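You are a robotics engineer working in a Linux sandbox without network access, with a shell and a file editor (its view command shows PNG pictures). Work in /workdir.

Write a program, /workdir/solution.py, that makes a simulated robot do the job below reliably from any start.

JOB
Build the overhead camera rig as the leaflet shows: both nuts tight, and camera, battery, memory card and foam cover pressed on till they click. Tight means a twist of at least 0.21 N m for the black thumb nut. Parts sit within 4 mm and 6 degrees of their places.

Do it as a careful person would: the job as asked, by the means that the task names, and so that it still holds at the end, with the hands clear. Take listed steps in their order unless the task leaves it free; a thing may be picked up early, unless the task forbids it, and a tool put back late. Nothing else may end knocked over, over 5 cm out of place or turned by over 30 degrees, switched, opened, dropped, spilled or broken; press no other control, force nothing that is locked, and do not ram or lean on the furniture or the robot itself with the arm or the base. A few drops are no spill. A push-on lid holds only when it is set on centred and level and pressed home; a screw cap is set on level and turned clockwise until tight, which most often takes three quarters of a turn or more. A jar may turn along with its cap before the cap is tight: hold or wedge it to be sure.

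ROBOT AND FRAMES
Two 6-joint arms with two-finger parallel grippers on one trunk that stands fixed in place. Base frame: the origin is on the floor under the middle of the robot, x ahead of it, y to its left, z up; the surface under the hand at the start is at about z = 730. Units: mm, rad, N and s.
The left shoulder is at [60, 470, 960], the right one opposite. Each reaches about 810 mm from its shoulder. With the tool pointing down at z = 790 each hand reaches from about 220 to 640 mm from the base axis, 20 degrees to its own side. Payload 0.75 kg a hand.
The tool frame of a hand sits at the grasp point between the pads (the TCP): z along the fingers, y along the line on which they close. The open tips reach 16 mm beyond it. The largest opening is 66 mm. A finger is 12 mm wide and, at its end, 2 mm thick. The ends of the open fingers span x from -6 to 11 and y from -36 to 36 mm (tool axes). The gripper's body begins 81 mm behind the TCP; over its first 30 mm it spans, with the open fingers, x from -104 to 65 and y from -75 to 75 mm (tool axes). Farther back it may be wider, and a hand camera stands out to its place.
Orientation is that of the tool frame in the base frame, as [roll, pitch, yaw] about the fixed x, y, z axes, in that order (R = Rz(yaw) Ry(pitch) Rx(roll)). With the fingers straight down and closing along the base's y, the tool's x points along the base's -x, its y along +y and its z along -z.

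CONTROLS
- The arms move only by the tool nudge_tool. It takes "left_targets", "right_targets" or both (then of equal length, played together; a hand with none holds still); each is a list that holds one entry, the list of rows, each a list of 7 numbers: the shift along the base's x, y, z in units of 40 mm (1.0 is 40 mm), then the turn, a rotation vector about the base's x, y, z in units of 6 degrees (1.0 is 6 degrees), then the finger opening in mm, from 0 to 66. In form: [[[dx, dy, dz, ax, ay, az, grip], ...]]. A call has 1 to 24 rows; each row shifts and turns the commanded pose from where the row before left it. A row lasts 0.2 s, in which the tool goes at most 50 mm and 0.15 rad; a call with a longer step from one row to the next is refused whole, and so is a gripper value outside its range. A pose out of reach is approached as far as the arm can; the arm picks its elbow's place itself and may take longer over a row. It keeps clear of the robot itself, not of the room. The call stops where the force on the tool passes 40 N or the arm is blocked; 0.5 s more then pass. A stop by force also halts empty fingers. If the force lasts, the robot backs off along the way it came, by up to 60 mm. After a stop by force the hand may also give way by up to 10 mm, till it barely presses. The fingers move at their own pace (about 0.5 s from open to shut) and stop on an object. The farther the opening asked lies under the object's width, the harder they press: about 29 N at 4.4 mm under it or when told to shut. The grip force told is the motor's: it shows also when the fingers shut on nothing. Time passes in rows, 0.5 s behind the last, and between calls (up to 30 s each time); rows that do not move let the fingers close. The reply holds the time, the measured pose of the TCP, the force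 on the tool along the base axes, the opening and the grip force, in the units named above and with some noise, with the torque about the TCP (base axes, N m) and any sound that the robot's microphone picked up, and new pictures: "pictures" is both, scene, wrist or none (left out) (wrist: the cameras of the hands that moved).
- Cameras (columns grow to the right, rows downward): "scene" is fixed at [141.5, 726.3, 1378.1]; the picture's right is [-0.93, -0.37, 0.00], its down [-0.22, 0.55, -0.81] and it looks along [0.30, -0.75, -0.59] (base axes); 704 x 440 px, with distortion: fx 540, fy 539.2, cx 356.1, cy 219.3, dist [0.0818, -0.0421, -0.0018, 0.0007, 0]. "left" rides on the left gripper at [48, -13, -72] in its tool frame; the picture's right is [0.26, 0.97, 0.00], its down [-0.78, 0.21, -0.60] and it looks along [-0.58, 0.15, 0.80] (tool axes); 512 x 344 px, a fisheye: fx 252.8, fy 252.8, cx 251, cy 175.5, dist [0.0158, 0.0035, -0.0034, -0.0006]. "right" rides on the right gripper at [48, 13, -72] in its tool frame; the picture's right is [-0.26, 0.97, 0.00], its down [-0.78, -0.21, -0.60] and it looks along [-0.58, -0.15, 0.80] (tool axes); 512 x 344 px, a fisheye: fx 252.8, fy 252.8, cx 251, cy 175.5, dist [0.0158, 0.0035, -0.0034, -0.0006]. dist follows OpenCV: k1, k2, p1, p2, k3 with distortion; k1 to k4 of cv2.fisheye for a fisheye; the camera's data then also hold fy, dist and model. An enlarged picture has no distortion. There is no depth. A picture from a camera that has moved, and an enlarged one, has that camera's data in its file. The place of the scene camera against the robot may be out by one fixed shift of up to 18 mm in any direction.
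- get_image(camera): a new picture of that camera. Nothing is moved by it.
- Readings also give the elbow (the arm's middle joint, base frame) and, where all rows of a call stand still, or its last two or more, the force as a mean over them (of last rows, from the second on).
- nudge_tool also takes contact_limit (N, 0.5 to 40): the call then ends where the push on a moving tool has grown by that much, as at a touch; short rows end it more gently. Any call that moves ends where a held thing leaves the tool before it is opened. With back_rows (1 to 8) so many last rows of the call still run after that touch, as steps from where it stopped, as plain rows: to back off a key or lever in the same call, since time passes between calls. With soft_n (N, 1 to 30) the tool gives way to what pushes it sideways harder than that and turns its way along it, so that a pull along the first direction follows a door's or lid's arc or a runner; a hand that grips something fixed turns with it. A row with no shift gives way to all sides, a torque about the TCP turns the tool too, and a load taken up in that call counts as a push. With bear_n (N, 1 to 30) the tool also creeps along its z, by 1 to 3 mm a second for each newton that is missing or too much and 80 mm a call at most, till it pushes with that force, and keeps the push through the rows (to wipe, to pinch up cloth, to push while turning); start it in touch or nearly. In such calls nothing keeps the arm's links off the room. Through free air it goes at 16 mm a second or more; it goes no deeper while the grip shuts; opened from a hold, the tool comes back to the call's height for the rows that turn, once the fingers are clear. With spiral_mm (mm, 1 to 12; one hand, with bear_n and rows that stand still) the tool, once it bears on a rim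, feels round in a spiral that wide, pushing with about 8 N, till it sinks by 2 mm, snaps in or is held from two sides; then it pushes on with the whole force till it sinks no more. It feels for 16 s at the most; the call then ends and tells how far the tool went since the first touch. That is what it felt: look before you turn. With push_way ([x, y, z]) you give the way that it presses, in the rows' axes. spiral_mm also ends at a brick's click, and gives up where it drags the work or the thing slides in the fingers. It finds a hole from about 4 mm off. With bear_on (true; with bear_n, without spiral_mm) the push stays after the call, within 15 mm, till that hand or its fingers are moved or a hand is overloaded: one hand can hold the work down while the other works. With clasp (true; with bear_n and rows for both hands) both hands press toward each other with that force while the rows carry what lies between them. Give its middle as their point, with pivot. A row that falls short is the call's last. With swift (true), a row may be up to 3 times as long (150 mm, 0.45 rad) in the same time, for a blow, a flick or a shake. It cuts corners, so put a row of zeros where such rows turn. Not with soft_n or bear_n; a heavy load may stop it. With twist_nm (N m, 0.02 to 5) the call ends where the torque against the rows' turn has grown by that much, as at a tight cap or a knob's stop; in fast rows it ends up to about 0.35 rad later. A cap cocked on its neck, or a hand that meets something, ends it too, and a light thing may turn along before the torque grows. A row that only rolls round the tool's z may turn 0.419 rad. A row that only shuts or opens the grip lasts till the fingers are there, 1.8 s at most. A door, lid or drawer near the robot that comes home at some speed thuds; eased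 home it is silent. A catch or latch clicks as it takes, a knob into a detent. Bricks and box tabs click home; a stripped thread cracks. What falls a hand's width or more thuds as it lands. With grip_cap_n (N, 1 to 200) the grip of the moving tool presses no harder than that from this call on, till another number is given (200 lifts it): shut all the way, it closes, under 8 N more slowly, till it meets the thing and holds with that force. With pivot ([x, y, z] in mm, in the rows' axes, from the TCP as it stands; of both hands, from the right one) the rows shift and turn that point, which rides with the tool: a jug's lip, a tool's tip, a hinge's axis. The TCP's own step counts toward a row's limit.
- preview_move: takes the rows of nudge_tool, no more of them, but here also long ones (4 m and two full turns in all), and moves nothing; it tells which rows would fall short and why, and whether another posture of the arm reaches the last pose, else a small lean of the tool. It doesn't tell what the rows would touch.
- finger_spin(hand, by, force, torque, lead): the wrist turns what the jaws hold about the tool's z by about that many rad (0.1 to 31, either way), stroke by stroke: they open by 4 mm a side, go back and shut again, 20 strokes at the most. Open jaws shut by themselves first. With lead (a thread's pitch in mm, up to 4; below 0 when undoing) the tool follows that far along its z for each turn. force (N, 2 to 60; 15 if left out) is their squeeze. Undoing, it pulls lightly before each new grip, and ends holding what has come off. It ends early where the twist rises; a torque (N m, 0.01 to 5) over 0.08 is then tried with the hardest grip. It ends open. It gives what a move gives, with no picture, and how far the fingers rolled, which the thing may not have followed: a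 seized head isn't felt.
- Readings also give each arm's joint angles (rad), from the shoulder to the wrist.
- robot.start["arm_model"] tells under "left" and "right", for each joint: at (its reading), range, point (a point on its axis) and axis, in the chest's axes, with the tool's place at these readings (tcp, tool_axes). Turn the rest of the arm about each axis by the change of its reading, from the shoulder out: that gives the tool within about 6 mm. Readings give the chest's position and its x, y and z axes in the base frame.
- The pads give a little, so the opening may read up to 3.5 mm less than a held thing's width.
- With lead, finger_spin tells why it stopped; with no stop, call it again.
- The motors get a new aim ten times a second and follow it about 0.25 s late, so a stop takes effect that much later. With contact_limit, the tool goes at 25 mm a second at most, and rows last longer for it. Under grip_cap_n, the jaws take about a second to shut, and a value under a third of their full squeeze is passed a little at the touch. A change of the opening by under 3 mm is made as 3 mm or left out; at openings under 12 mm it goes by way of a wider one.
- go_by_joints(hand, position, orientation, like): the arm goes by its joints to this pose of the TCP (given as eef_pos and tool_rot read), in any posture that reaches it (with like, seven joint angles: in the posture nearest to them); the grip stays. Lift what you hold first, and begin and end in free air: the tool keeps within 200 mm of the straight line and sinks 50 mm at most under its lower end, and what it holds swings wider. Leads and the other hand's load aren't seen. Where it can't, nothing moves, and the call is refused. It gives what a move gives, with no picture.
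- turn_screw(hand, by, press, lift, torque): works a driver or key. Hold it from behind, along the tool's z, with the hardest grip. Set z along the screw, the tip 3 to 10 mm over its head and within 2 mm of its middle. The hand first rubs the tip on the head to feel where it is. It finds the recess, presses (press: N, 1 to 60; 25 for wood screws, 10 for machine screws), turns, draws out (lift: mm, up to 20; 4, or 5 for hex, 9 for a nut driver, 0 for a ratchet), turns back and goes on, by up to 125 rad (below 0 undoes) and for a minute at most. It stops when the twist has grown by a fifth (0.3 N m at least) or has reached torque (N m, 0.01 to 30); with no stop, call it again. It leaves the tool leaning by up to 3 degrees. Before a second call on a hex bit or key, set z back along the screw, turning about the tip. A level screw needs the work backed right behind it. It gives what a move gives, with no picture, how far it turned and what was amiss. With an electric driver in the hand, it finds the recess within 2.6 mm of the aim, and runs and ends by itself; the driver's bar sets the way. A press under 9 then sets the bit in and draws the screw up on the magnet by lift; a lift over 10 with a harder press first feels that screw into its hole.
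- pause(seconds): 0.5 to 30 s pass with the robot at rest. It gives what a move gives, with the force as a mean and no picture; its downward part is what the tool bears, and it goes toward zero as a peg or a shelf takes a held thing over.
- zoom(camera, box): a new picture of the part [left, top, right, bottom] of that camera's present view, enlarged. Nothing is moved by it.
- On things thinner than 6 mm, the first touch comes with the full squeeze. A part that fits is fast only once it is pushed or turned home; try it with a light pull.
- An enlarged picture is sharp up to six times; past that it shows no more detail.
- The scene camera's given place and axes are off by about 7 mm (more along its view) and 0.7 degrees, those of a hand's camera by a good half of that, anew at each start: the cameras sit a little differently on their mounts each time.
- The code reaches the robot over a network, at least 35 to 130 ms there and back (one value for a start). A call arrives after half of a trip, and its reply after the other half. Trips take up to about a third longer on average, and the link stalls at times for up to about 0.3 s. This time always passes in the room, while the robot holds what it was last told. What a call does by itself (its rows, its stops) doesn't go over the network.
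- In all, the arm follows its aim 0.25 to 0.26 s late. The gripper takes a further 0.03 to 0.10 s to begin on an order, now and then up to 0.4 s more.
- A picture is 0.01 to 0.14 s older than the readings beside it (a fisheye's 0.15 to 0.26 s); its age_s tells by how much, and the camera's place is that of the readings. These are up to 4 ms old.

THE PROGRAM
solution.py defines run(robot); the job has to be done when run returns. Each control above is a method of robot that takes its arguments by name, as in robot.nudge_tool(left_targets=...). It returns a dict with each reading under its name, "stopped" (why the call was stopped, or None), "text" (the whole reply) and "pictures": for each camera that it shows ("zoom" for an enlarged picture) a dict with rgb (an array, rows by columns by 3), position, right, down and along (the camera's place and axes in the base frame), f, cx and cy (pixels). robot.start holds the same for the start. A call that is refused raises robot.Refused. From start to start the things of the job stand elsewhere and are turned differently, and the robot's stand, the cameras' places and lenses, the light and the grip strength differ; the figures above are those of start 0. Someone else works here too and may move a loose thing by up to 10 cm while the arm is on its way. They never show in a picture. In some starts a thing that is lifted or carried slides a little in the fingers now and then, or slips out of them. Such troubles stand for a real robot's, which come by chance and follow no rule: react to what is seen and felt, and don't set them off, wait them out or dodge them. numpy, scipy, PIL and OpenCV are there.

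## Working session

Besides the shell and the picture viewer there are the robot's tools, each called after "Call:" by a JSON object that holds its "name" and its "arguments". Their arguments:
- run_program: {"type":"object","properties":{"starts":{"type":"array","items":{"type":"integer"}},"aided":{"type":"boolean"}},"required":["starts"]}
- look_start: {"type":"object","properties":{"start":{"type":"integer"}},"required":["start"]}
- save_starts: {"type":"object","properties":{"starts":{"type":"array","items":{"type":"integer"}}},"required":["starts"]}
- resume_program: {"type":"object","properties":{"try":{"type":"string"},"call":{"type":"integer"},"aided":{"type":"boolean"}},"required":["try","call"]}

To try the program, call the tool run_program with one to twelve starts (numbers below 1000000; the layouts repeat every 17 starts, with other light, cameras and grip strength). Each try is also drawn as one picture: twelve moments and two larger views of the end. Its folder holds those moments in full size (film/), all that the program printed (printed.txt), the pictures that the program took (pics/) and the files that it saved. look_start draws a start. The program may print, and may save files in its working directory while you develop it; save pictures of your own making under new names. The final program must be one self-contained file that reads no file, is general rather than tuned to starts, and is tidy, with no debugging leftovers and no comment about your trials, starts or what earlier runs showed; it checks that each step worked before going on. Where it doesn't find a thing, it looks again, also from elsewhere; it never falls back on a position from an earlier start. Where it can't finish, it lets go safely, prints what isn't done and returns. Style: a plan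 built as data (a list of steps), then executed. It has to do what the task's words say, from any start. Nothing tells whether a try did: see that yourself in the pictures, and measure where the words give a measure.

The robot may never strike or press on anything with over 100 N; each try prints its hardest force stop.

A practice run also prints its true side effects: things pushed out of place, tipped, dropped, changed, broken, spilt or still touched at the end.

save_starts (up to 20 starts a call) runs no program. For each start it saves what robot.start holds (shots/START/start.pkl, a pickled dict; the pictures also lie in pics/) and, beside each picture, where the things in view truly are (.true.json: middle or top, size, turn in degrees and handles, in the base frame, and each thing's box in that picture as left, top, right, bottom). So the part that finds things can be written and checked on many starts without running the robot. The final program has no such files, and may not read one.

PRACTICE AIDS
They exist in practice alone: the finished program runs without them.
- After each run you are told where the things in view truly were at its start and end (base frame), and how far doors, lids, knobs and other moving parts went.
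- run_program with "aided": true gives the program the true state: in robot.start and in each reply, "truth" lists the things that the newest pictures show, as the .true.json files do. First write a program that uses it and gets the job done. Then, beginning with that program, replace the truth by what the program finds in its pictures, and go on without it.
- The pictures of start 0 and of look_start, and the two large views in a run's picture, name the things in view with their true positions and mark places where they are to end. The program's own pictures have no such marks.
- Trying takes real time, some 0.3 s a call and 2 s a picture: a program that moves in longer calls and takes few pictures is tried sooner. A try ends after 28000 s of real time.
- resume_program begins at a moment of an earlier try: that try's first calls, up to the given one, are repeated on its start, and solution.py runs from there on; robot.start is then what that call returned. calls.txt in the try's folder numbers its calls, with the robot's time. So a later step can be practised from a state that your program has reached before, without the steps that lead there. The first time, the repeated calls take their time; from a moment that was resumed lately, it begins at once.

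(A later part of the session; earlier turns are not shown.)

```bash
cd /workdir && cat src/h_look.py src/i_route.py
```

```text
# ---------------------------------------------------------------- looking

GOOD_FIT, TWIN_MARGIN = 0.45, 0.06


class Watcher(Robot):
    """Takes pictures with the hands' cameras and fits the things' shapes to them."""

    def add(self, name, kind):
        self.things.append(Thing(self.belief, name, kind))
        return self.things[-1]

    def snap(self, hand, points=None, margin=12):
        """An enlarged picture that holds the given points of the base frame; without points, the widest one."""
        low, high = np.zeros(2), hand.view_size
        if points is not None:
            pixels = np.clip(hand.pixels(carry(inv(hand.camera.T), points)), low, high)
            low, high = pixels.min(0) - margin, pixels.max(0) + margin
        size = int(np.clip((high - low).max(), 70, hand.view_size[1] - 4))
        left, top = np.clip((low + high - size) / 2, 1, hand.view_size - size - 1).astype(int).tolist()
        view = self.robot.zoom(camera=hand.side, box=[left, top, left + size, top + size])['pictures']['zoom']
        hand.read_view(view)
        return Picture(view)

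    def screen(self, picture, hand, thing):
        """Tell the picture what may hide the thing."""
        blocks = [t.blocks for t in self.things if t.known and t is not thing and t.kind is not BOARD]
        blocks += [carry(h.T, finger_blocks(h.opening, 1.2)) for h in self.hands] + [self.other(hand).blocks[8:]]
        blocks = carry(inv(hand.camera.T), np.concatenate(blocks))
        picture.screens = blocks[:, BLOCK_FACES].reshape(-1, 3, 3)
        return blocks

    def accept(self, hand, thing, fit):
        """Take a fit into the belief, the less sharply the farther the belief may still have to move."""
        middle = fit.points.mean(0)
        size = 2.5 * np.sqrt(fit.points.var(0).sum())
        surprise = gap(inv(hand.camera.T) @ thing.T, fit.T)
        J = self.belief.jacobian(hand.camera, thing.centre) if isinstance(thing, Thing) else np.zeros((6, len(self.belief.P)))
        mm, rad = np.sqrt(np.diag(J @ self.belief.P @ J.T).reshape(2, 3).sum(1))
        ray = np.r_[unit(middle), 0, 0, 0] * norm(middle) * 0.3 / size
        blur = np.outer(ray, ray) + spread_of(pose(fit.T[:3, 3]), 0.12 + 0.02 * norm(surprise[:3]) + 1.5 * mm * rad,
                                              np.degrees(0.2 / size + 0.03 * norm(surprise[3:]) + 1.5 * rad ** 2), middle)
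        self.belief.update(thing, hand.camera, fit.T, fit.information, fit.pull, blur)

    def match(self, hand, picture, thing):
        """Fit the thing near where it is believed to be; None if too little of it would show."""
        self.screen(picture, hand, thing)
        prior = inv(hand.camera.T) @ thing.T
        if (len(picture.outline(thing.kind.shape, prior, 60)) < 25
                or (thing is hand.holds and hand.hides(thing.kind, thing.local, hand.hold.width))):
            return None
        spread = self.belief.spread(thing, hand.camera)
        spread += spread_of(prior, 0.4, 0.3, carry(prior, thing.kind.shape.centre))
        fit = picture.fit(thing.kind.shape, prior, 2 * spread)
        off = gap(prior, fit.T)
        return Fit(prior) if len(fit.points) < 20 or off @ np.linalg.solve(spread, off) > 45 else fit

    def sight(self, hand, picture, thing):
        """True if the thing is seen near where it is believed to be, False if it is missing, None if it would not show."""
        fit = self.match(hand, picture, thing)
        if fit is not None and fit.score > GOOD_FIT:
            self.accept(hand, thing, fit)
        return fit and bool(fit.score > GOOD_FIT)

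    def tell_apart(self, hand, picture, thing):
        """Believe a loose thing to lie in a look-alike pose if that fits the picture clearly better."""
        believed, worth = thing.local, []
        for twin in (SAME, *thing.kind.twins) if len(thing.kind.twins) else ():
            thing.local = believed @ twin
            fit = self.match(hand, picture, thing)
            score = fit.score + picture.tab_bonus(thing.kind, fit.T) if fit else 0
            worth.append((score + TWIN_MARGIN * (twin is SAME), thing.local))
        thing.local = max(worth, key=lambda entry: entry[0], default=(0, believed))[1]
        if thing.local[:3, :3].ravel() @ believed[:3, :3].ravel() < 2:
            thing.put(None, thing.local, 2, 2)

    def look(self, hand, things, points=None, also=()):
        """Take a picture of the things, or of the given points, and sight each of them in it."""
        if points is None:
            points = np.concatenate([thing.blocks.reshape(-1, 3) for thing in things])
        picture = self.snap(hand, points)
        for thing in also:
            self.sight(hand, picture, thing)
        return [self.sight(hand, picture, thing) for thing in things]

    def check_mount(self, hand):
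        """Find how the camera sits on the gripper from a picture of the fingers."""
        shape = finger_shape(hand.opening)
        picture = self.snap(hand, carry(hand.T, shape.corners), 25)
        fit = picture.fit(shape, inv(hand.camera.local), 2 * self.belief.spread(hand, hand.camera))
        if fit.score > GOOD_FIT:
            self.accept(hand, hand, fit)
        return fit.score > GOOD_FIT


# ---------------------------------------------------------------- getting about

TABLE_Z, BOARD_Z = 730.0, 742.0
ROOM = np.array([span(-500, 1500, -1200, 1200, 600, TABLE_Z)]
                + [block(150, 150, 700, 900, 60, s * 470) for s in SIDES] + [span(-300, 175, -390, 390, 700, 852)])
UNSEEN = np.array([span(230, 850, -620, 560, 700, 975)])
# In the board's frame: what stands round it (the leaflet, the cupboard and the cloth).
ROUND_BOARD = np.array([np.r_[rect(190, 440, -12, 345), rect(60, 440, 310, 410)], span(-260, 700, -900, -660, -12, 1200),
                        span(60, 300, 400, 640, -12, 45)])
TRAVEL_ROOM = (22.0, 11.0)


class Traveller(Watcher):
    """Finds ways round the things, and places to look from."""

    def __init__(self, robot):
        super().__init__(robot)
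        self.board = self.add('board', BOARD)
        self.board.put(None, shift(490, 0, BOARD_Z), (80, 80, 1.5), (0.15, 0.15, 3))
        self.surveyed = False
        self.chance = np.random.default_rng(1)

    def obstacles(self, without=(), arm=None):
        """The blocks of the room and of the things not held, and those of one arm with its load."""
        blocks = [ROOM, carry(self.board.T, ROUND_BOARD) if self.surveyed else UNSEEN]
        blocks += [t.blocks for t in self.things
                   if t.known and t not in without and not any(t is hand.holds for hand in self.hands)]
        if arm is not None:
            blocks.append(arm.blocks_at(arm.q, arm.opening, arm.load if arm.holds not in without else NO_BLOCKS)[0])
        return np.concatenate(blocks)

    def waypoint(self, hand, ends, tree):
        """A random posture to head for: one high over the table, or one that backs off from a posture of the tree."""
        chance = self.chance
        if chance.random() < 0.4:
            q = ends[0] + chance.random() * (ends[1] - ends[0]) + chance.normal((0, -0.5, 0.15, 0, 0, 0), 0.3)
        else:
            q = tree[chance.integers(len(tree))]
            T = hand.frames(q)[-1] @ shift(z=-chance.uniform(0, 80))
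            inward = chance.uniform(-0.05, 0.25) * (hand.shoulder - T[:3, 3])
            q = nearest(hand.angles(moved(T, chance.normal(np.r_[inward + (0, 0, 40), 0, 0, 0], [40] * 3 + [0.2] * 3))), q)
        return np.clip(q, LOWEST, HIGHEST)

    def connect(self, hand, ends, advance):
        """Grow a tree of postures from each end till they meet; gives the chain from one end to the other."""
        trees, parents = [[q] for q in ends], [[None], [None]]

        def grow(side, target):
            k = int(np.argmin(apart(np.array(trees[side]), target)))
            q = advance(trees[side][k], target)
            if q is target or apart(q, trees[side][k]) > 5:
                trees[side].append(q)
                parents[side].append(k)
                return q

        def branch(side):
            k = len(trees[side]) - 1
            while k is not None:
                yield trees[side][k]
                k = parents[side][k]

        for side in (0, 1) * 350:
            q = grow(side, self.waypoint(hand, ends, trees[side]))
            if q is not None and grow(1 - side, q) is q:
                return list(branch(0))[::-1] + list(branch(1))[1:]
        return None

    def shorten(self, chain, advance):
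        """Cut the corners of a chain of postures where there is room."""
        for _ in range(25 if len(chain) > 2 else 0):
            i, j = sorted(self.chance.choice(len(chain) - 1, 2, replace=False))
            a, b = (chain[k] + self.chance.random() * (chain[k + 1] - chain[k]) for k in (i, j))
            if advance(a, b) is b:
                chain = chain[:i + 1] + [a, b] + chain[j + 1:]
        kept = [0]
        while kept[-1] < len(chain) - 1:
            k = kept[-1]
            kept.append(next((j for j in range(len(chain) - 1, k + 1, -1) if advance(chain[k], chain[j]) is chain[j]), k + 1))
        return [chain[k] for k in kept]

    def route(self, hand, goal):
        """Joint readings, one a row, of a free way to the goal, the slower the tighter it is; None if none is found."""
        fixed, ends = self.obstacles(arm=self.other(hand)), np.array([hand.q, goal])
        opening = hand.opening if hand.holds else max(hand.opening, hand.grip)

        def room(qs):
            return clearance(hand.blocks_at(qs, opening, hand.load), fixed)

        def advance(a, b):
            """How far the arm gets on the straight way from a to b."""
            qs = np.linspace(a, b, int(apart(a, b) / 15) + 2)
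            for k in range(1, len(qs), 16):
                wanted = (at_ends + margin / 200 * apart(qs[k:k + 16, None], ends)).min(1)
                free = room(qs[k:k + 16]) >= np.minimum(wanted, margin)
                if not free.all():
                    return qs[k - 1 + np.argmin(free)]
            return b

        at_ends = np.minimum(0.7 * room(ends), room(ends) - 1)
        for margin in TRAVEL_ROOM:
            chain = [hand.q, goal] if advance(hand.q, goal) is goal else self.connect(hand, ends, advance)
            if chain is not None:
                chain, pace = self.shorten(chain, advance), margin * (1.5 if hand.holds else 2)
                qs = [q for a, b in zip(chain, chain[1:]) for q in hand.sweep(a, b, pace)]
                return qs[:-1] + [0.3 * ([hand.q] + qs)[-2] + 0.7 * goal, goal]
        return None

    def travel(self, hand, goal):
        """Go to a posture, after the other arm has made way if it has to."""
        other = self.other(hand)
        crowded = clearance(hand.blocks_at(goal, WIDEST, hand.load), other.blocks)[0] < 15
        if crowded and not other.holds:
            self.park(other)
        path = self.route(hand, goal)
        if path is None and not other.holds:
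            self.park(other)
            path = self.route(hand, goal)
        if path is None:
            raise Trouble('no free way for the %s arm' % hand.side)
        self.drive({hand: path})

    def park(self, hand):
        goal = hand.angles(shift(270, 400 * hand.sign, 1090) @ DOWN)[0]
        if apart(hand.q, goal) > 60:
            path = self.route(hand, goal)
            if path is None:
                raise Trouble('no free way to park the %s arm' % hand.side)
            self.drive({hand: path}, hold=0)

    def viewpoint(self, hand, target, distance, wish, ignore=(), avoid=NO_BLOCKS):
        """A posture from which the hand's camera has a clear view of the target from about that distance.
        wish gives a cost for camera poses; the ignored things may be in the view's way."""
        around, down, roll, far = (a.ravel() for a in np.meshgrid(
            np.arange(-180, 180, 20), (8, 20, 35, 50, 65, 80), np.arange(-180, 180, 30), (0.85, 1, 1.25, 1.6, 2.1)))
        cameras = (pose(target) @ turn('z', around) @ turn('y', 90 + down) @ shift(z=-distance * far)
                   @ turn('z', roll) @ turn('x', -10))
        qs = hand.angles(cameras @ inv(hand.camera.local))
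        cost = strain(qs) + apart(qs, hand.q) / 500 + (wish(cameras) + 3 * np.abs(np.log(far)))[:, None]
        order = np.argsort(cost, None)[:min(np.isfinite(cost).sum(), 900)]
        fixed = np.concatenate([self.obstacles(arm=self.other(hand) if self.other(hand).holds else None), avoid])
        screens = [t.blocks for t in self.things if t.known and t not in ignore and t.kind is not BOARD]
        screens = np.concatenate(screens + [self.other(hand).blocks if self.other(hand).holds else NO_BLOCKS])
        probes = target + np.array([(0, 0, 0), (9, 0, 5), (-9, 0, 5), (0, 9, 5), (0, -9, 5)])
        for first in range(0, len(order), 30):
            chunk = order[first:first + 30]
            room = clearance(hand.blocks_at(qs.reshape(-1, 6)[chunk], WIDEST, hand.load), fixed)
            for k in chunk[room > 25]:
                seen_from = inv(cameras[k // 2])
                if not hidden(carry(seen_from, probes), carry(seen_from, screens)[:, BLOCK_FACES].reshape(-1, 3, 3)).any():
                    return qs.reshape(-1, 6)[k]
        return None


def facing(direction, weight=3.0):
    """A wish for cameras that look in this direction."""
    return lambda cameras: weight * norm(cameras[:, :3, 2] - unit(direction), 1)
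```

```bash
cd /workdir && cat src/j_find.py src/k_plan.py
```

```text
# ---------------------------------------------------------------- finding things

HALF_BOARD = BOARD.size[:2] / 2
BRIDGE_ON_BOARD = shift(-95, 0, 14)
SEARCHED = np.array([span(-200, 270, -520, 520, -12, 40)])
SURE_FIT = 0.55
# For the left hand, and mirrored for the right: a place on the board, the way to look at it, and from how far.
SURVEY = [((0, 0), (1, -0.5, -2), 380), ((40, 0), (0, -1, -1.5), 380), ((20, 100), (1, 0, -1), 400),
          ((-110, 200), (0, 0, -1), 330), ((20, 330), (0.5, 0, -1), 330)]
SEARCH_SPOTS = np.array([(x, y) for y in (380, -380, 190, -190, 0) for x in (-110, 80)], float)


def laid(kind, T):
    """A pose on the board's plane let down on the board, on the table or across the edge; and whether it is level."""
    centre, corners = carry(T, kind.shape.centre)[:2], carry(T, kind.blocks).reshape(-1, 3)
    i = np.argmax(np.abs(centre) - HALF_BOARD)
    outward = np.eye(3)[i] * np.sign(centre[i])
    beyond = corners[corners[:, 2] < corners[:, 2].min() + 2] @ outward - HALF_BOARD[i]
    over = abs(centre[i]) - HALF_BOARD[i]
    if over < 0:
        return T, over < -8
    if beyond.min() > 0:
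        return shift(z=TABLE_Z - BOARD_Z) @ T, beyond.min() > 4
    edge = pose(outward * HALF_BOARD[i])
    tip = rotation(np.cross((0, 0, 1), outward) * np.arcsin((BOARD_Z - TABLE_Z) / max(beyond.max(), 30)))
    return edge @ pose(R=tip) @ inv(edge) @ T, False


class Finder(Traveller):
    """Searches pictures for things whose places are not known."""

    def __init__(self, robot):
        super().__init__(robot)
        self.bridge, self.foot = [self.add(name, kind) for name, kind in LOOSE][:2]

    def lay(self, thing, T, mm):
        """Believe that the thing lies within so many mm of this pose on the board's plane."""
        T, level = laid(thing.kind, T)
        T = self.board.T @ T
        thing.put(None, T, (mm, mm, 0.4 if level else 5), (0.25, 0.25, mm) if level else (6, 6, mm),
                  axes=SAME, about=carry(T, thing.kind.shape.centre))

    def patches(self, hand, picture, thing):
        """How well each pixel has the thing's colour, and which pixels show the table where nothing known stands."""
        view = inv(hand.camera.T) @ self.board.T
        free = ~picture.cover(self.screen(picture, hand, thing), 3)
        if self.surveyed:
            free &= picture.cover(carry(view, SEARCHED)) & ~picture.cover(carry(view, ROUND_BOARD[::2]))
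        return picture.tint(thing.kind.colour) * free, free

    def guesses(self, hand, picture, thing, rests):
        """Poses on the board's plane at which the thing's outline fits a patch of its colour, the best first."""
        kind, view = thing.kind, inv(hand.camera.T) @ self.board.T
        eye, tint = inv(view), self.patches(hand, picture, thing)[0]

        def under(pixel, T):
            ray = eye[:3, :3] @ picture.rays(pixel)
            centre = carry(laid(kind, T)[0], kind.shape.centre)
            return shift(*(eye[:3, 3] + ray * (centre[2] - eye[2, 3]) / min(ray[2], -0.1) - centre)[:2]) @ T

        scale = picture.f * -eye[2, 2] / eye[2, 3]
        density = cv2.GaussianBlur(cv2.resize(tint, None, fx=0.25, fy=0.25, interpolation=cv2.INTER_AREA),
                                   (0, 0), max(scale * np.sort(kind.size)[1] / 13, 1))
        peaks = np.argwhere((density > 0.25) & (density >= cv2.dilate(density, np.ones((7, 7)))))
        peaks = peaks[np.argsort(-density[peaks[:, 0], peaks[:, 1]])[:5], ::-1] * 4.0 + 1.5
        found = []
        for peak, rest in itertools.product(peaks, rests):
            period = 360 / len(kind.alike) if abs(rest[2, 2]) > 0.9 else 360
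            count = int(period / 360 * 0.6 * scale * norm((rest[:3, :3] @ kind.size)[:2])) + 1
            for yaw in np.arange(count) * period / count:
                T = under(peak, under(peak, turn('z', yaw) @ rest))
                for score, seen in picture.slide(kind.shape, view @ laid(kind, T)[0], scale * (0.3 * kind.size.max() + 5), 1):
                    found.append((score, under(picture.project(carry(seen, kind.shape.centre)), T)))
        best = []
        for score, T in sorted(found, key=lambda guess: -guess[0]):
            if len(best) < 6 and score > 0.25 and all(norm(gap(T, other) * (1, 1, 1, 30, 30, 30)) > 12 for other in best):
                best.append(T)
        return best

    def judge(self, hand, picture, thing, guesses):
        """Fit the thing from each guess: how well edges and colour agree, the guess and the fit, the best first."""
        shape, (tint, free) = thing.kind.shape, self.patches(hand, picture, thing)
        judged = []
        for T, start in guesses:
            self.lay(thing, T, 6)
            prior = inv(hand.camera.T) @ thing.T
            fit = picture.settle(shape, prior if start is None else start, prior, self.belief.spread(thing, hand.camera), 8)
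            inner = picture.cover(carry(fit.T, shape.triangles))
            near, far = (cv2.dilate(inner.astype(np.uint8), None, iterations=n) > 0 for n in (3, 8))
            shown = (inner & free).sum() / (inner.sum() + 1) * picture.inside(picture.project(carry(fit.T, shape.points))).mean()
            if shown > 0.6:
                colour = tint[inner & free].mean() - tint[far & ~near].mean()
                bonus = picture.tab_bonus(thing.kind, fit.T) - TWIN_MARGIN * (T[2, 2] < 0.9)
                judged.append((fit.score + 0.3 * (colour + shown - 1.7) + bonus, T, fit))
        return sorted(judged, key=lambda entry: -entry[0])

    def search(self, hand, picture, thing, tumbled):
        """Look for the thing all over a wide picture, and make sure of it in an enlarged one."""
        rests = thing.kind.rests if tumbled else thing.kind.rests[:1]
        judged = self.judge(hand, picture, thing, [(T, None) for T in self.guesses(hand, picture, thing, rests)])
        if not judged or judged[0][0] < SURE_FIT - 0.1:
            return False
        place = judged[0][2].T
        close = self.snap(hand, carry(hand.camera.T @ place, thing.kind.shape.corners))
        guesses = [(T, fit.T) for worth, T, fit in judged[:4] if worth > judged[0][0] - 0.2]
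        judged = self.judge(hand, close, thing, guesses + [guesses[0] @ twin for twin in thing.kind.twins])
        if not judged or judged[0][0] < SURE_FIT:
            return False
        self.lay(thing, judged[0][1], 60)
        self.accept(hand, thing, judged[0][2])
        thing.known, thing.sightings = True, thing.sightings + 1
        return True

    def lay_out_kit(self):
        """The bridge's props tell where the board is, and the board where to look for the racks."""
        T = upright(self.bridge.T) @ inv(BRIDGE_ON_BOARD)
        self.board.put(None, shift(z=BOARD_Z - T[2, 3]) @ T, (4, 4, 0.3), (0.1, 0.1, 1))
        self.board.known = self.surveyed = True
        for name, kind, place, contents in RACKS:
            rack = self.add(name, kind)
            rack.put(self.board, self.board.T @ place, (5, 5, 0.3), (0.2, 0.2, 2))
            rack.known = True
            for part_name, part_kind, slot in contents:
                part = self.add(part_name, part_kind)
                part.put(rack, rack.T @ slot, (0.6, 0.6, 0.5), (0.8, 0.8, 1.5))
                part.known = True

    def scan(self, hand, target, direction, distance, wanted=None, tumbled=False):
        """Take a wide picture of a place: sight the known things in it, and search it for the others."""
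        q = self.viewpoint(hand, target, distance, facing(direction), self.things)
        if q is None:
            return
        self.travel(hand, q)
        picture = self.snap(hand)
        for thing in self.things:
            if thing.known and not any(thing.rides_on(h) for h in self.hands):
                thing.sightings += bool(self.sight(hand, picture, thing))
        absent = set()
        for thing in self.things if wanted is None else wanted:
            if not (thing.known or thing.kind in absent) and (self.surveyed or thing is self.bridge):
                if not self.search(hand, picture, thing, tumbled or thing.kind is FOAM):
                    absent.add(thing.kind)
                elif not self.surveyed:
                    self.lay_out_kit()
                    self.sight(hand, picture, self.board)

    def survey(self):
        """Calibrate the arms on the big parts, and find everything else."""
        for hand in self.hands:
            self.set_grip(hand, 24, 3)
            self.check_mount(hand)
            hand.grip = WIDEST
        for k, ((x, y), (dx, dy, dz), distance) in enumerate(SURVEY):
            for hand in self.hands:
                self.scan(hand, carry(self.board.T, (x, y * hand.sign, 0)), (dx, dy * hand.sign, dz), distance,
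                          None if k > 1 else [self.bridge, self.foot])
        for thing in self.things:
            if thing.kind.colour == 'brown' and not thing.sightings:
                thing.known = False
        for thing in self.things:
            self.find(thing)

    def find(self, thing):
        """Search for a thing from ever other places, first round where it was last believed to be."""
        last = carry(inv(self.board.T), thing.centre)[:2] if thing.sightings else None
        for tumbled in (thing.sightings > 0, True, True):
            spots = sorted(SEARCH_SPOTS, key=lambda spot: 0 if last is None else norm(spot - last))
            for x, y in ([] if last is None else [np.clip(last, -HALF_BOARD, HALF_BOARD)] * 2) + spots:
                if thing.known:
                    return
                hand = self.left if y > 0 else self.right
                hand = self.other(hand) if hand.holds else hand
                direction = (*self.chance.uniform(-0.5, 0.5, 2) + (0.4, -0.3 * hand.sign), -1)
                self.scan(hand, carry(self.board.T, (x, y, 0)), direction, 300, tumbled=tumbled)
        if not thing.known:
            raise Lost('the %s is nowhere to be seen' % thing.name)


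# ---------------------------------------------------------------- choosing how to grip

FINGER_ROOM = 8.0
REGRASP = 2.5

# A hand that holds a thing by a grasp, and comes in from so far back. T is the thing's pose, turned to suit the grasp;
# q holds the postures at the stations, and before is the same hold where the thing was earlier.
Hold = namedtuple('Hold', 'cost hand grasp width back T q before', defaults=[None] * 7)
NO_HOLD = Hold(np.inf)


def cheapest(holds):
    return min(holds, key=lambda hold: hold.cost, default=NO_HOLD)


def opening_for(width):
    return min(width + 2 * FINGER_ROOM, WIDEST)


def lift_for(thing):
    return 25.0 if thing.parent is None else thing.lift


def stations(tools, rise, back):
    """The tool's poses on the way up from a grasp, and last the one from which it comes in or to which it backs off."""
    heights = np.linspace(0, rise, int(rise / 30) + 2)
    return np.stack([shift(z=h) @ tools for h in heights] + [tools @ shift(z=-back / 2), tools @ shift(z=-back)], -3)


class Planner(Finder):
    """Chooses grasps that serve both where a thing lies and where it goes, with a regrasp between if need be."""

    def grasps(self, hand, thing):
        """The holds, not yet placed anywhere, that leave the thing itself clear of the gripper."""
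        kind = thing.kind
        holds = []
        for width in np.unique(kind.widths):
            k = np.flatnonzero(kind.widths == width)
            tool = np.concatenate([finger_blocks(width + 4), hand.body])
            room = np.min([clearance(spread_blocks(kind.grasps[k] @ shift(z=-back), tool), kind.blocks) for back in (0, 20, 40)], 0)
            k = k[room > 1]
            holds += [Hold(cost + 0.8 * hand.hides(kind, inv(grasp), width), hand, grasp, width, back)
                      for cost, grasp, back in zip(kind.costs[k], kind.grasps[k], kind.standoff(kind.grasps[k], width))]
        return holds

    def reach(self, hand, tools, rise, back):
        """The postures along the stations of each tool pose, for either bend of the wrist, and their strain."""
        qs = hand.angles(stations(tools, rise, back)).swapaxes(-2, -3)
        cost = strain(qs)
        cost = 0.5 * (cost.max(-1) + cost[..., 0])
        cost[np.abs(qs - qs[..., :1, :]).max((-1, -2)) > 1.3] = np.inf
        lowest = (tools[..., 2, :3] @ hand.body.reshape(-1, 3).T).min(-1) + tools[..., 2, 3]
        cost[lowest < TABLE_Z + 4] = np.inf
        return cost, qs

    def placed(self, holds, thing, T, rise, without=()):
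        """Those of one hand's holds that work with the thing at the pose T, each at its best posture."""
        if not holds:
            return []
        hand, poses = holds[0].hand, T @ thing.kind.alike
        cost, qs = self.reach(hand, poses @ np.array([hold.grasp for hold in holds])[:, None], rise,
                              np.array([hold.back for hold in holds])[:, None])
        cost, qs = cost.reshape(len(holds), -1), qs.reshape(len(holds), -1, *qs.shape[-2:])
        widths, fixed = np.array([hold.width for hold in holds]), self.obstacles((thing, *without))
        best, choice = np.full(len(holds), np.inf), np.zeros(len(holds), int)
        for trial in np.argsort(cost, 1).T[:20]:
            pending = np.flatnonzero(cost[np.arange(len(holds)), trial] < best - 0.1)
            for width in np.unique(widths[pending]):
                k = pending[widths[pending] == width]
                blocks = hand.blocks_at(qs[k, trial[k]], opening_for(width))
                room = np.minimum(clearance(blocks[:, :8], fixed), clearance(blocks[:, 8:], fixed) / 2 - 1)
                room = room.reshape(len(k), -1).min(1)
                total = np.where(room > 1, cost[k, trial[k]] + 3 / np.maximum(room, 1) - 3 / 14, np.inf)
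                choice[k] = np.where(total < best[k], trial[k], choice[k])
                best[k] = np.minimum(best[k], total)
        return [hold._replace(cost=hold.cost + best[i], T=poses[choice[i] // 2], q=qs[i, choice[i]], before=hold)
                for i, hold in enumerate(holds) if np.isfinite(best[i])]

    def swing(self, hold, q, without):
        """The turns about its upright axis, in degrees, between which the hand can go with the thing, from the posture q."""
        hand, angles = hold.hand, np.arange(-90, 91, 6)
        qs = hand.angles(hold.T @ turn('z', angles) @ hold.grasp)[:, int(q[4] < 0)]
        blocks, fixed = hand.blocks_at(qs, opening_for(hold.width)), self.obstacles(without)
        free = (strain(qs) < 4) & (clearance(blocks[:, :8], fixed) > 1) & (clearance(blocks[:, 8:], fixed) > 10)
        free[1:] &= np.abs(np.diff(qs, axis=0)).max(1) < 0.3
        return (max(angles[~free & (angles > 0)].min(initial=96) - 6, 0), min(angles[~free & (angles < 0)].max(initial=-96) + 6, 0))

    def seated(self, holds, thing, seat, rise, screwed):
        """The holds that work at the seat; for what is screwed on, the shorter their strokes the more they cost."""
        holds = self.placed(holds, thing, seat, rise)
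        if screwed:
            holds = [hold._replace(cost=hold.cost + (90 / (np.ptp(self.swing(hold, hold.q[0], [thing])) + 1)) ** 2) for hold in holds]
        return holds

    def hopes(self, holds, thing, poses):
        """For each pose of the thing a lower bound of the cost of any of one hand's holds there."""
        if not holds:
            return np.full(len(poses), np.inf)
        alike = thing.kind.alike[::max(len(thing.kind.alike) // 8, 1)]
        tools = poses[:, None, None] @ alike[:, None] @ np.array([hold.grasp for hold in holds])
        return (strain(holds[0].hand.angles(tools)).min(-1) + [hold.cost for hold in holds]).min((1, 2))

    def spots(self, thing):
        """Upright poses on free parts of the board and of the foot's plate."""
        kind = thing.kind
        radius = norm(kind.size[:2]) / 2
        on_board = [self.board.T @ shift(x, y) for x in np.arange(-165 + radius, 150, 24) for y in np.arange(-324, 325, 36)]
        on_foot = [self.foot.T @ shift(x, y, 10) for x in (radius - 54, 0) for y in (-70, -35, 0, 35, 70)]
        places = np.array(on_board + on_foot)
        pad = np.array([block(2 * radius + 10, 2 * radius + 10, 3, 60)])
        places = places[clearance(spread_blocks(places, pad), self.obstacles([thing])) > 0]
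        yaws = turn('z', np.arange(0, 360 / len(kind.alike), 30))
        return (places[:, None] @ yaws @ shift(*-kind.shape.centre[:2])).reshape(-1, 4, 4)

    def meetings(self, thing):
        """Upright poses in the air over the board, where one hand may pass the thing to the other."""
        x = self.board.T[0, 3]
        places = np.array([shift(x + dx, y, z) for dx in (-110, -50) for y in (-70, 0, 70) for z in (820, 900, 1000)])
        yaws = turn('z', np.arange(0, 360 / len(thing.kind.alike), 22.5))
        poses = (places[:, None] @ yaws).reshape(-1, 4, 4)
        return poses[clearance(spread_blocks(poses, thing.kind.blocks), self.obstacles([thing])) > 25]

    def pairs(self, gives, takes):
        """The cheapest pair of holds by which two hands can have the thing at once."""
        def blocks(hold):
            return hold.hand.blocks_at(hold.q[[0, -2, -1]], opening_for(hold.width))

        best = (NO_HOLD, NO_HOLD)
        if not gives or not takes:
            return best
        costs, bodies = np.array([take.cost for take in takes]), np.array([blocks(take) for take in takes])
        points = np.array([(take.T @ take.grasp)[:3, 3] for take in takes])
        for give in sorted(gives, key=lambda hold: hold.cost):
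            k = np.flatnonzero((give.cost + costs + 0.6 < best[0].cost + best[1].cost)
                               & (norm(points - (give.T @ give.grasp)[:3, 3], 1) > 24))
            room, body = np.full(len(k), FAR), blocks(give)
            for mine, theirs in ((0, 0), (0, 1), (1, 0), (0, 2), (2, 0)):
                room = np.minimum(room, clearance(bodies[k, theirs], body[mine]))
                k, room = k[room > 3], room[room > 3]
            total = costs[k] + 15 / room
            if len(k) and give.cost + total.min() < best[0].cost + best[1].cost:
                best = (give, takes[k[total.argmin()]]._replace(cost=total.min()))
        return best

    def regrasp(self, thing, firsts, lasts, bound, penalty):
        """The cheapest way, under the bound, from one of the first holds to one of the last:
        the hold that leaves the thing, the one that takes it again, and whether they meet in the air."""
        firsts, lasts = ({hand: sorted((h for h in holds if h.hand is hand), key=lambda hold: hold.cost)[:90]
                          for hand in self.hands} for holds in (firsts, lasts))
        best = (NO_HOLD, NO_HOLD, False)
        for in_air in (False, True) if thing.kind.stands else (True,):
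            poses = self.meetings(thing) if in_air else self.spots(thing)
            extra = penalty + (2.0 if in_air and thing.kind.stands else 0.0)
            hope = {(i, hand): self.hopes(holds[hand], thing, poses) for i, holds in enumerate((firsts, lasts)) for hand in self.hands}
            ways = [(hope[0, a][k] + hope[1, b][k] + extra, poses[k], a, b) for k in range(len(poses))
                    for a in self.hands for b in self.hands if a is not b or not in_air]
            ways.sort(key=lambda way: way[0] + 0.6 * self.chance.random())
            fruitful = 0
            for least, T, a, b in ways[:40 if in_air else 250]:
                if least < bound - 0.1 and fruitful < 6:
                    takes = self.placed(lasts[b], thing, T, 25)
                    gives = self.placed(firsts[a], thing, T, 25) if takes else []
                    give, take = self.pairs(gives, takes) if in_air else (cheapest(gives), cheapest(takes))
                    fruitful += give.cost + take.cost < 5
                    if give.cost + take.cost + extra < bound:
                        bound, best = give.cost + take.cost + extra, (give, take, in_air)
        return bound, best

    def plan(self, thing, seat, rise, screwed, penalty):
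        """The cost of bringing the thing to the seat, and the next thing to do for it: 'pick', 'insert' or
        'set down' with a hold, or 'pass' with two."""
        holder = thing.parent if thing.parent in self.hands else None
        grasps = {hand: self.grasps(hand, thing) for hand in self.hands}
        if holder:
            firsts = [holder.hold._replace(cost=0.0, grasp=inv(thing.local))]
        else:
            firsts = [hold for hand in self.hands for hold in self.placed(grasps[hand], thing, thing.T, lift_for(thing))]
        direct = cheapest(hold for hand in self.hands
                          for hold in self.seated([first for first in firsts if first.hand is hand], thing, seat, rise, screwed))
        cost, give = direct.cost, NO_HOLD
        if cost > penalty + 1:
            lasts = [hold for hand in self.hands for hold in self.seated(grasps[hand], thing, seat, rise, screwed)]
            cost, (give, take, in_air) = self.regrasp(thing, firsts, lasts, cost, penalty)
        if np.isinf(cost):
            return cost, None, ()
        if not holder:
            return cost, 'pick', [(direct if give is NO_HOLD else give).before]
        if give is NO_HOLD:
            return cost, 'insert', [direct]
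        return (cost, 'pass', [give, take]) if in_air else (cost, 'set down', [give])
```

```bash
cd /workdir && cat src/m_skill.py src/y_steps.py src/z_run.py; cat x/hook.py x/fix.py build.py
```

```text
# ---------------------------------------------------------------- taking and leaving things

# How a thing may have moved in the fingers: a swivel, give or take so many mm and degrees, and how unlikely that is.
SLIPS = [(0, 1.2, 2.5, 0.0), (0, 4, 7, 0.05)] + [(s * a, 4, 6, 0.1 + a / 500) for a in (15, 30, 45, 60, 80) for s in SIDES]


def around(point, size):
    return point + block(2 * size, 2 * size, -size, size)


class Handler(Planner):
    """Picks things up, passes them from hand to hand and sets them down."""

    def lose(self, thing):
        thing.put(None, thing.T, 30, 20)
        thing.known = False

    def face(self, hand, thing):
        """Bring the hand's camera to see the thing from the side; False if there is no place to do so."""
        q = self.viewpoint(hand, thing.centre, 130 + thing.kind.size.max(), lambda cameras: 3 * np.abs(cameras[:, 2, 2] + 0.45),
                           (thing, thing.parent))
        if q is not None:
            self.travel(hand, q)
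        return q is not None

    def inspect(self, hand, thing, twins=False):
        """Look at a loose thing close by, and tell it from its look-alike poses if asked; if it is not there, it is lost."""
        for _ in range(2):
            picture = self.snap(hand, thing.blocks.reshape(-1, 3))
            if twins and thing.parent is None:
                self.tell_apart(hand, picture, thing)
            if self.sight(hand, picture, thing) is not False:
                return
            thing.doubt(4, 4, about=thing.centre)
        if thing.parent not in self.hands:
            self.lose(thing)
        raise Trouble('the %s is not where it was' % thing.name)

    def square_up(self, hand, local, mm, degrees):
        """What the fingers grip is square and centred between them, but may slide and swivel there by about so much."""
        tool, across = inv(local), hand.hold.grasp[:3, 1]
        tool = pose(tool[:3, 3] - across * (across @ (tool[:3, 3] - hand.hold.grasp[:3, 3])),
                    rotation(np.cross(tool[:3, 1], across)) @ tool[:3, :3])
        hand.holds.put(hand, hand.T @ inv(tool), (mm, 0.35, mm), (0.5, degrees, 0.5), hand.T, hand.T[:3, 3])

    def check_hold(self, hand, eye=None):
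        """Make sure that the thing is still in the fingers, and find how it sits there; True if it has barely moved.
        Where the fingers hide it from their own camera, the eye of the other hand looks, if it is at hand."""
        thing, before = hand.holds, hand.holds.local
        if not hand.gripping:
            raise Trouble('the %s has slipped out' % thing.name)
        eye = eye if hand.hides(thing.kind, before, hand.hold.width) else hand
        if eye is None:
            self.square_up(hand, before, 1.5, 3)
            return True
        picture, best = self.snap(eye, thing.blocks.reshape(-1, 3), 20), (GOOD_FIT - 0.1, None)
        for swivel, mm, degrees, penalty in SLIPS:
            if swivel and best[0] > 0.6:
                break
            self.square_up(hand, turn('y', swivel) @ before, mm, degrees)
            fit = self.match(eye, picture, thing)
            if fit is not None and fit.score - penalty > best[0]:
                best = fit.score - penalty, fit, (turn('y', swivel) @ before, mm, degrees)
        if best[1] is None:
            self.square_up(hand, before, 3, 5)
            raise Trouble('the %s does not show in the fingers' % thing.name)
        self.square_up(hand, *best[2])
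        self.accept(eye, thing, best[1])
        return norm(gap(inv(before), inv(thing.local)) * (1, 1, 1, 40, 40, 40)) < 5

    def home_in(self, hand, goal, mm):
        """Go to a pose, and make up for what the arm falls short of it; gives how far off it still is."""
        for _ in range(3):
            self.glide({hand: goal}, 9)
            off = norm(gap(hand.T, goal)[:3])
            if not mm < off < 7:
                break
        return off

    def approach(self, hold, thing):
        """Bring the open fingers round the thing, by sight."""
        hand, planned = hold.hand, hold.T @ hold.grasp
        grasp = inv(thing.T) @ planned
        hand.hold, hand.grip = hold._replace(grasp=grasp, before=None), opening_for(hold.width)
        self.travel(hand, hold.q[-1])
        self.inspect(hand, thing, twins=True)
        if norm(gap(planned, thing.T @ grasp) * (1, 1, 1, 50, 50, 50)) > 9:
            raise Trouble('the %s lies otherwise than it seemed to' % thing.name)
        self.home_in(hand, thing.T @ grasp @ shift(z=4 - hold.back), 2.5)
        self.inspect(hand, thing)
        hand.way_out = [thing.T @ grasp @ shift(z=-hold.back)]
        if self.home_in(hand, thing.T @ grasp, 1.6) > 3:
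            thing.doubt(3, 4, about=thing.centre)
            raise Trouble('the fingers do not get round the %s' % thing.name)

    def shut(self, hand, thing):
        width = hand.hold.width
        self.set_grip(hand, max(width - 8, 0), 4)
        if not hand.gripping or hand.opening > width + 3:
            hand.grip = opening_for(width)
            thing.doubt(3, 4, about=thing.centre)
            raise Trouble('the fingers did not shut on the %s' % thing.name)

    def take_over(self, hand, thing):
        hand.holds = thing
        self.square_up(hand, inv(hand.T) @ thing.T, 1.2, 2.5)

    def pick(self, thing, hold):
        hand, rise = hold.hand, lift_for(thing)
        self.approach(hold, thing)
        self.shut(hand, thing)
        if thing.parent is not None:
            thing.parent.doubt((1.5, 1.5, 0), (0, 0, 1))
        self.take_over(hand, thing)
        hand.way_out = [shift(z=rise) @ hand.T]
        self.back_out(hand, 8)
        self.check_hold(hand)

    def back_out(self, hand, pace=12.0):
        """Leave a tight place by the way that was noted on going in."""
        while hand.way_out:
            self.glide({hand: hand.way_out.pop(0)}, pace)

    def release(self, hand):
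        hand.holds = None
        self.set_grip(hand, opening_for(hand.hold.width), 3)
        hand.way_out = [hand.T @ shift(z=-hand.hold.back)]
        self.back_out(hand)

    def confirm_hold(self, hand, eye=None):
        if not self.check_hold(hand, eye):
            raise Trouble('the %s has moved in the fingers' % hand.holds.name)

    def bring(self, hand, q):
        self.travel(hand, q)
        self.confirm_hold(hand)

    def hand_over(self, thing, give, take):
        self.bring(give.hand, give.q[0])
        T = thing.T @ inv(give.T) @ take.T
        take = take._replace(T=T, q=[nearest(take.hand.angles(T @ take.grasp @ shift(z=-take.back)), take.q[-1])])
        self.approach(take, thing)
        self.shut(take.hand, thing)
        take.hand.way_out = []
        self.take_over(take.hand, thing)
        self.release(give.hand)
        self.check_hold(take.hand)

    def set_down(self, thing, hold):
        hand = hold.hand
        self.bring(hand, hold.q[-3])
        goal = hold.T @ inv(thing.local)
        hand.way_out = [shift(z=25) @ goal]
        self.glide({hand: shift(z=6) @ goal})
        self.glide({hand: shift(z=-1.5) @ goal}, 4, free=False)
        thing.put(None, shift(z=hold.T[2, 3] - thing.T[2, 3]) @ upright(thing.T), (1.5, 1.5, 0.4), (0.3, 0.3, 2))
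        self.release(hand)
        self.inspect(hand, thing)

    def recover(self):
        """After a trouble: note what has left the fingers, and get the hands into free air."""
        for hand in self.hands:
            if hand.holds and not hand.gripping:
                self.lose(hand.holds)
                hand.holds, hand.grip = None, opening_for(hand.hold.width)
            if not hand.holds and hand.opening < hand.grip - 3:
                self.set_grip(hand, hand.grip, 3)
            self.back_out(hand)


# ---------------------------------------------------------------- the plan

# A part, what it goes on and where it sits there, how far it slides in, how far off the axis it still finds its way,
# how it is made fast, how far above its seat it may stop sliding, and how far above its seat it is let go.
Step = namedtuple('Step', 'name kind bases place depth leeway finish catch short', defaults=('rest', 4.0, 0.0))

BOTH = (('left', 1), ('right', -1))
PLAN = [
    *[Step(side + ' post', POST, ['foot'], shift(0, s * POST_Y, 10), 45, 2) for side, s in BOTH],
    *[Step(side + ' sleeve', SLEEVE, [side + ' post'], shift(z=45), 169, 3, short=4) for side, s in BOTH],
    *[Step(side + ' light panel', PANEL, [side + ' post'], shift(z=81) @ turn('z', -90 * s), 133, 3, short=4) for side, s in BOTH],
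    *[Step(side + ' diffuser', DIFFUSER, [side + ' light panel'], shift(40.3, 0, 3), 47, 1.6, short=12) for side, s in BOTH],
    Step('bridge', BRIDGE, ['left post', 'right post'], SAME, 24, 3),
    *[Step(side + ' nut', NUT, [side + ' post'], shift(z=POST_LENGTH + 8), 16, 2, 'screw', 11) for side, s in BOTH],
    Step('lens', LENS, ['bridge'], shift(z=-38), 50, 2, short=7),
    Step('camera', CAMERA, ['lens'], shift(z=55), 8, 1.6, 'click', 5.5),
    Step('memory card', CARD, ['camera'], shift(0, CARD_Y, 26), 16, 1, 'click', 11),
    Step('battery', BATTERY, ['camera'], shift(0, BATTERY_Y, 21), 21, 1, 'click', 14),
    Step('microphone', MIC, ['bridge'], shift(0, MIC_Y, 8), 18, 2),
    Step('foam cover', FOAM, ['microphone'], shift(z=54), 22, 2, 'click', 15),
]


def carry_out(rig, action, *arguments):
    """Do one step, and after a trouble try it again from a fresh look."""
    for _ in range(3):
        try:
            rig.recover()
            return action(*arguments)
        except Trouble as trouble:
            print('trouble:', trouble)
    raise Lost('gave up after repeated trouble')


def run(robot):
    rig = Fitter(robot)
    carry_out(rig, rig.survey)
    carry_out(rig, rig.draw_foot)
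    for step in PLAN:
        carry_out(rig, rig.mount, step)
# dev harness: logging, overlays, state saving / resuming
import pickle, io, os, time, json, traceback, functools
np.set_printoptions(precision=2, suppress=True, linewidth=220)
OPT = json.load(open('/workdir/opt.json'))
_log = open('log.txt', 'w', buffering=1)
class D: calls = 0; shots = 0; t = 0.0; last = None; drawn = None; rows = []
def say(*a): print('%6.1f #%d' % (D.t, D.calls), *a, file=_log)
def r1(v): return np.round(np.asarray(v, float), 1)
class Link:
    def __init__(s, robot): s.robot, s.Refused, s.start = robot, robot.Refused, robot.start
    def __getattr__(s, n):
        def f(**k):
            try: r = getattr(s.robot, n)(**k); D.calls += 1
            except s.Refused as e: say('  REFUSED', n, e); raise
            if n == 'go_by_joints': say('    anchor', k['hand'], r[k['hand'] + '_eef_pos'], r[k['hand'] + '_ft_force'], r[k['hand'] + '_moment'])
            if 'time' in r:
                D.t = r['time']; D.last = r
                odd = [l for l in r['text'].splitlines() if not l.startswith(('time', 'left', 'right', 'chest', 'stopped'))]
                if odd or r['stopped']: say('  REPLY', r['stopped'], odd)
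                D.rows.append((D.calls, n, k, {a: b for a, b in r.items() if a not in ('text', 'pictures')}))
            return r
        return f
def flush_picture():
    if D.drawn is not None and D.drawn[1]:
        pic, items, name = D.drawn; im = np.ascontiguousarray((255 * (pic.rgb[..., ::-1] / 255.) ** 0.75).astype(np.uint8))
        for pts, ok in items:
            for u, v in pic.project(pts).round().astype(int):
                if 0 <= u < 512 and 0 <= v < 512: im[v, u] = (0, 255, 0) if ok else (255, 0, 255)
        os.makedirs('o', exist_ok=True); cv2.imwrite('o/%s.jpg' % name, cv2.rotate(im, cv2.ROTATE_180), [1, 92])
    D.drawn = None
_snap, _sight, _fit = Watcher.snap, Watcher.sight, Picture.fit
def snap(self, hand, *a, **k):
    flush_picture(); p = _snap(self, hand, *a, **k); D.drawn = (p, [], '%04d%s' % (D.calls, hand.side[0])); p.call = D.calls
    D.rows.append((D.calls, 'view', hand.side, {t.name + str(i): inv(hand.camera.T) @ t.T for i, t in enumerate(self.things) if t.known}))
    return p
def fit(self, *a, **k): D.fit = _fit(self, *a, **k); return D.fit
def sight(self, hand, picture, thing):
    before = inv(hand.camera.T) @ thing.T; D.fit = None; r = _sight(self, hand, picture, thing)
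    if D.fit is not None:
        g = gap(before, inv(hand.camera.T) @ thing.T if r else D.fit.T)
        if D.drawn and len(D.fit.points): D.drawn[1].append((D.fit.points, r))
        picture.notes = getattr(picture, 'notes', []) + ['%s%s %.2f (%.1f,%.1f)' % ('' if r else '!', thing.name, D.fit.score, norm(g[:3]), np.degrees(norm(g[3:])))]
    return r
Watcher.snap, Watcher.sight, Picture.fit = snap, sight, fit
def traced(cls, name, before=None, after=None):
    f = getattr(cls, name)
    @functools.wraps(f)
    def g(self, *a, **k):
        if before: say(before(self, *a, **k))
        r = f(self, *a, **k)
        if after: say(after(self, r, *a, **k))
        return r
    setattr(cls, name, g)
def tilt(g): return int(round(np.degrees(np.arccos(np.clip(-g[2, 2], -1, 1))) * np.sign(-g[2, 0] + 1e-9)))
def hs(h): return '%s tilt %d at %s w%d cost %.1f' % (h.hand.side, tilt(h.grasp), r1(h.grasp[:3, 3]), h.width, h.cost)
def notes(self, r, hand, *a, **k): return '    look %s ' % hand.side[0] + '; '.join(getattr(D.drawn[0], 'notes', []))
traced(Watcher, 'look', after=notes)
traced(Handler, 'inspect', after=notes)
traced(Robot, 'drive', after=lambda s, r, paths, *a, **k: '    drive ' + ' '.join('%s %d err %s' % (h.side[0], len(q), r1(gap(h.frames(q[-1])[-1], h.T)[:3])) for h, q in paths.items()))
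traced(Finder, 'scan', after=lambda s, r, hand, *a, **k: '  scan %s missing %s' % (hand.side, [t.name for t in s.things if not t.known]))
for n in ('pick', 'set_down', 'hand_over'): traced(Handler, n, before=lambda s, t, *h, n=n: '  %s %s at %s: %s' % (n, t.name, r1(t.T[:3, 3]), ' -> '.join(map(hs, h))))
traced(Fitter, 'insert', before=lambda s, st, t, h: '  insert %s' % hs(h))
traced(Handler, 'shut', after=lambda s, r, h, t: '    shut %.1f (w %d) force %.1f' % (h.opening, h.hold.width, D.last[h.side + '_grip_force']))
traced(Robot, 'glide', after=lambda s, r, goals, *a, **k: '    glide ' + ' '.join('%s err %s F %s' % (h.side[0], r1(gap(g, h.T) * [1, 1, 1, 57, 57, 57]), r1(h.force)) for h, g in goals.items()))
traced(Robot, 'lead', after=lambda s, r, h, q, g, *a, **k: '    lead%d z %.1f err %s F %s M %s' % (len(g), g[-1][2, 3], r1(gap(g[-1], h.T) * [1, 1, 1, 57, 57, 57]), r1(h.force), h.moment))
traced(Fitter, 'slide_in', before=lambda s, seat: '   slide from %.1f error %s' % (seat.height, np.round(seat.error(), 2)), after=lambda s, r, seat: '   slid %s to %.1f error %s' % (r, seat.height, np.round(seat.error(), 2)))
traced(Fitter, 'seen_height', after=lambda s, r, t, b, p, l: '   seen height %s off %s %s' % (r and r1(r), r1(gap(p, t.T) * [1, 1, 1, 57, 57, 57]), '; '.join(getattr(D.drawn[0], 'notes', []))))
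traced(Fitter, 'lowest', after=lambda s, r, *a: '   lowest %s' % r)
_ch = Handler.check_hold
def check_hold(self, hand, eye=None):
    before = hand.holds.local; D.scores = []
    try: return _ch(self, hand, eye)
    finally:
        if D.drawn and D.scores:
            f = max(D.scores, key=lambda f: f.score)
            if len(f.points): D.drawn[1].append((f.points, f.score > GOOD_FIT))
        say('    hold', hand.side[0], 'open %.1f' % hand.opening, ' '.join('%.2f' % f.score for f in D.scores), 'moved', r1(gap(before, hand.holds.local)[3:] * 57), r1(gap(inv(before), inv(hand.holds.local))[:3]))
Handler.check_hold = check_hold
_match = Watcher.match
def match(self, *a):
    f = _match(self, *a)
    if f is not None and hasattr(D, 'scores'): D.scores.append(f)
    return f
Watcher.match = match
traced(Fitter, 'press_home', after=lambda s, r, seat: '   pressed %s to %.1f error %s' % (r, seat.height, np.round(seat.error(), 2)))
_learn = Hand.learn
def learn(self, before):
    lag = nearest(solve(self.shoulder, self.aim), self.q) - self.q
    t = self.holds
    D.rows.append((D.calls, 'lag', self.side, dict(kind=t and NAMES[id(t.kind)], q=self.q, before=before, lag=lag, way=self.way, bias=self.bias, force=self.force, point=None if t is None else t.centre)))
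    _learn(self, before)
Hand.learn = learn
_play = Robot.play
def play(self, aims, hold=0, **k):
    _play(self, aims, hold, **k)
    if hold == 3 and all(aims.values()):
        for h in aims: say('    push F', r1(h.force), 'M', h.moment, 'at', r1(h.T[:3, 3]))
Robot.play = play
_judge = Finder.judge
def judge(self, hand, picture, thing, guesses):
    r = _judge(self, hand, picture, thing, guesses)
    if r and r[0][0] > 0.3:
        say('    judge', thing.name, 'wide' if guesses[0][1] is None else 'close', ' '.join('%.2f/%.2f' % (w, f.score) for w, T, f in r[:3]), np.round(carry(hand.camera.T @ r[0][2].T, thing.kind.shape.centre)))
        if D.drawn and len(r[0][2].points): D.drawn[1].append((r[0][2].points, r[0][0] > SURE_FIT))
    return r
Finder.judge = judge
traced(Fitter, 'watch', after=lambda s, r, seat, eye: '   watch h %.1f error %s' % (seat.height - seat.step.depth, np.round(seat.error(), 2)))
NAMES = {id(v): k for k, v in list(globals().items()) if isinstance(v, (Kind, type)) and k[0].isupper()}
class Saver(pickle.Pickler):
    def persistent_id(s, o):
        if isinstance(o, Link): return 'link'
        if isinstance(o, Kind): return NAMES[id(o)]
    def reducer_override(s, o):
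        if isinstance(o, type) and id(o) in NAMES and o.__module__ == Kind.__module__: return eval, (NAMES[id(o)],)
        return NotImplemented
def save(rig, k):
    os.makedirs('state', exist_ok=True); Saver(open('state/%02d.pkl' % k, 'wb')).dump((rig, k, D.calls, D.t))
    pickle.dump(D.rows, open('rows.pkl', 'wb'))
def restore(path, link):
    class U(pickle.Unpickler):
        def persistent_load(s, p): return link if p == 'link' else globals()[p]
        def find_class(s, m, n): return (lambda name: globals()[name]) if n == 'eval' else super().find_class(m, n)
    return U(open(path, 'rb')).load()
_print = print
def print(*a, **k):
    _print(*a, **k)
    if 'file' not in k: say('PRINT', *a)
def run(robot):
    link = Link(robot); first = -2
    if robot.start['time'] > 0:
        rig, first, D.calls, D.t = restore('/workdir/' + OPT['resume'], link); first -= 2
        if 'fix' in globals(): fix(rig)
    else: rig = Fitter(link)
    k = first - 1
    try:
        for k in range(first, OPT.get('until', len(PLAN) + 2) - 2):
            save(rig, k + 2); say('STEP', k + 2, PLAN[k].name if k >= 0 else ('survey', 'foot')[k], 'cpu %.0f' % time.process_time())
            if k + 2 in OPT.get('skip', []): continue
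            carry_out(rig, *([rig.survey], [rig.draw_foot])[k] if k < 0 else (rig.mount, PLAN[k]))
        save(rig, min(k + 3, 98)); say('END', k + 3)
    except Exception:
        say(traceback.format_exc()[-900:]); _print(traceback.format_exc()[-200:]); save(rig, 99)
    try:
        if 'extra' in globals(): extra(rig)
    except Exception:
        say(traceback.format_exc()[-900:])
    flush_picture(); pickle.dump(D.rows, open('rows.pkl', 'wb'))
    for t in rig.things: open('belief.txt', 'a').write('%s %s %s %.1f %.1f\n' % (t.name, t.known, r1(t.centre), yaw_of(t.T), lean_of(t.T)))
    for t in []: say('  belief', t.name, t.known, r1(t.centre), round(yaw_of(t.T), 1), round(lean_of(t.T), 1))
def fix(rig):
    rig.clicked = False
    for st in PLAN:
        t = rig.built.get(st.name)
        if t is not None and st.kind in (BRIDGE, DIFFUSER):
            t.put(rig.bases(st)[0], footing(rig.bases(st)) @ st.place, (0.8, 0.8, 0.4), t.kind.rock)
"""./py build.py [extra files...]: solution.py = src/*.py + extras"""
import glob,sys
open('solution.py','w').write(''.join(open(f).read() for f in sorted(glob.glob('src/*.py')))+''.join('\n\n'+open(f).read() for f in sys.argv[1:]))
compile(open('solution.py').read(),'solution.py','exec')
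```

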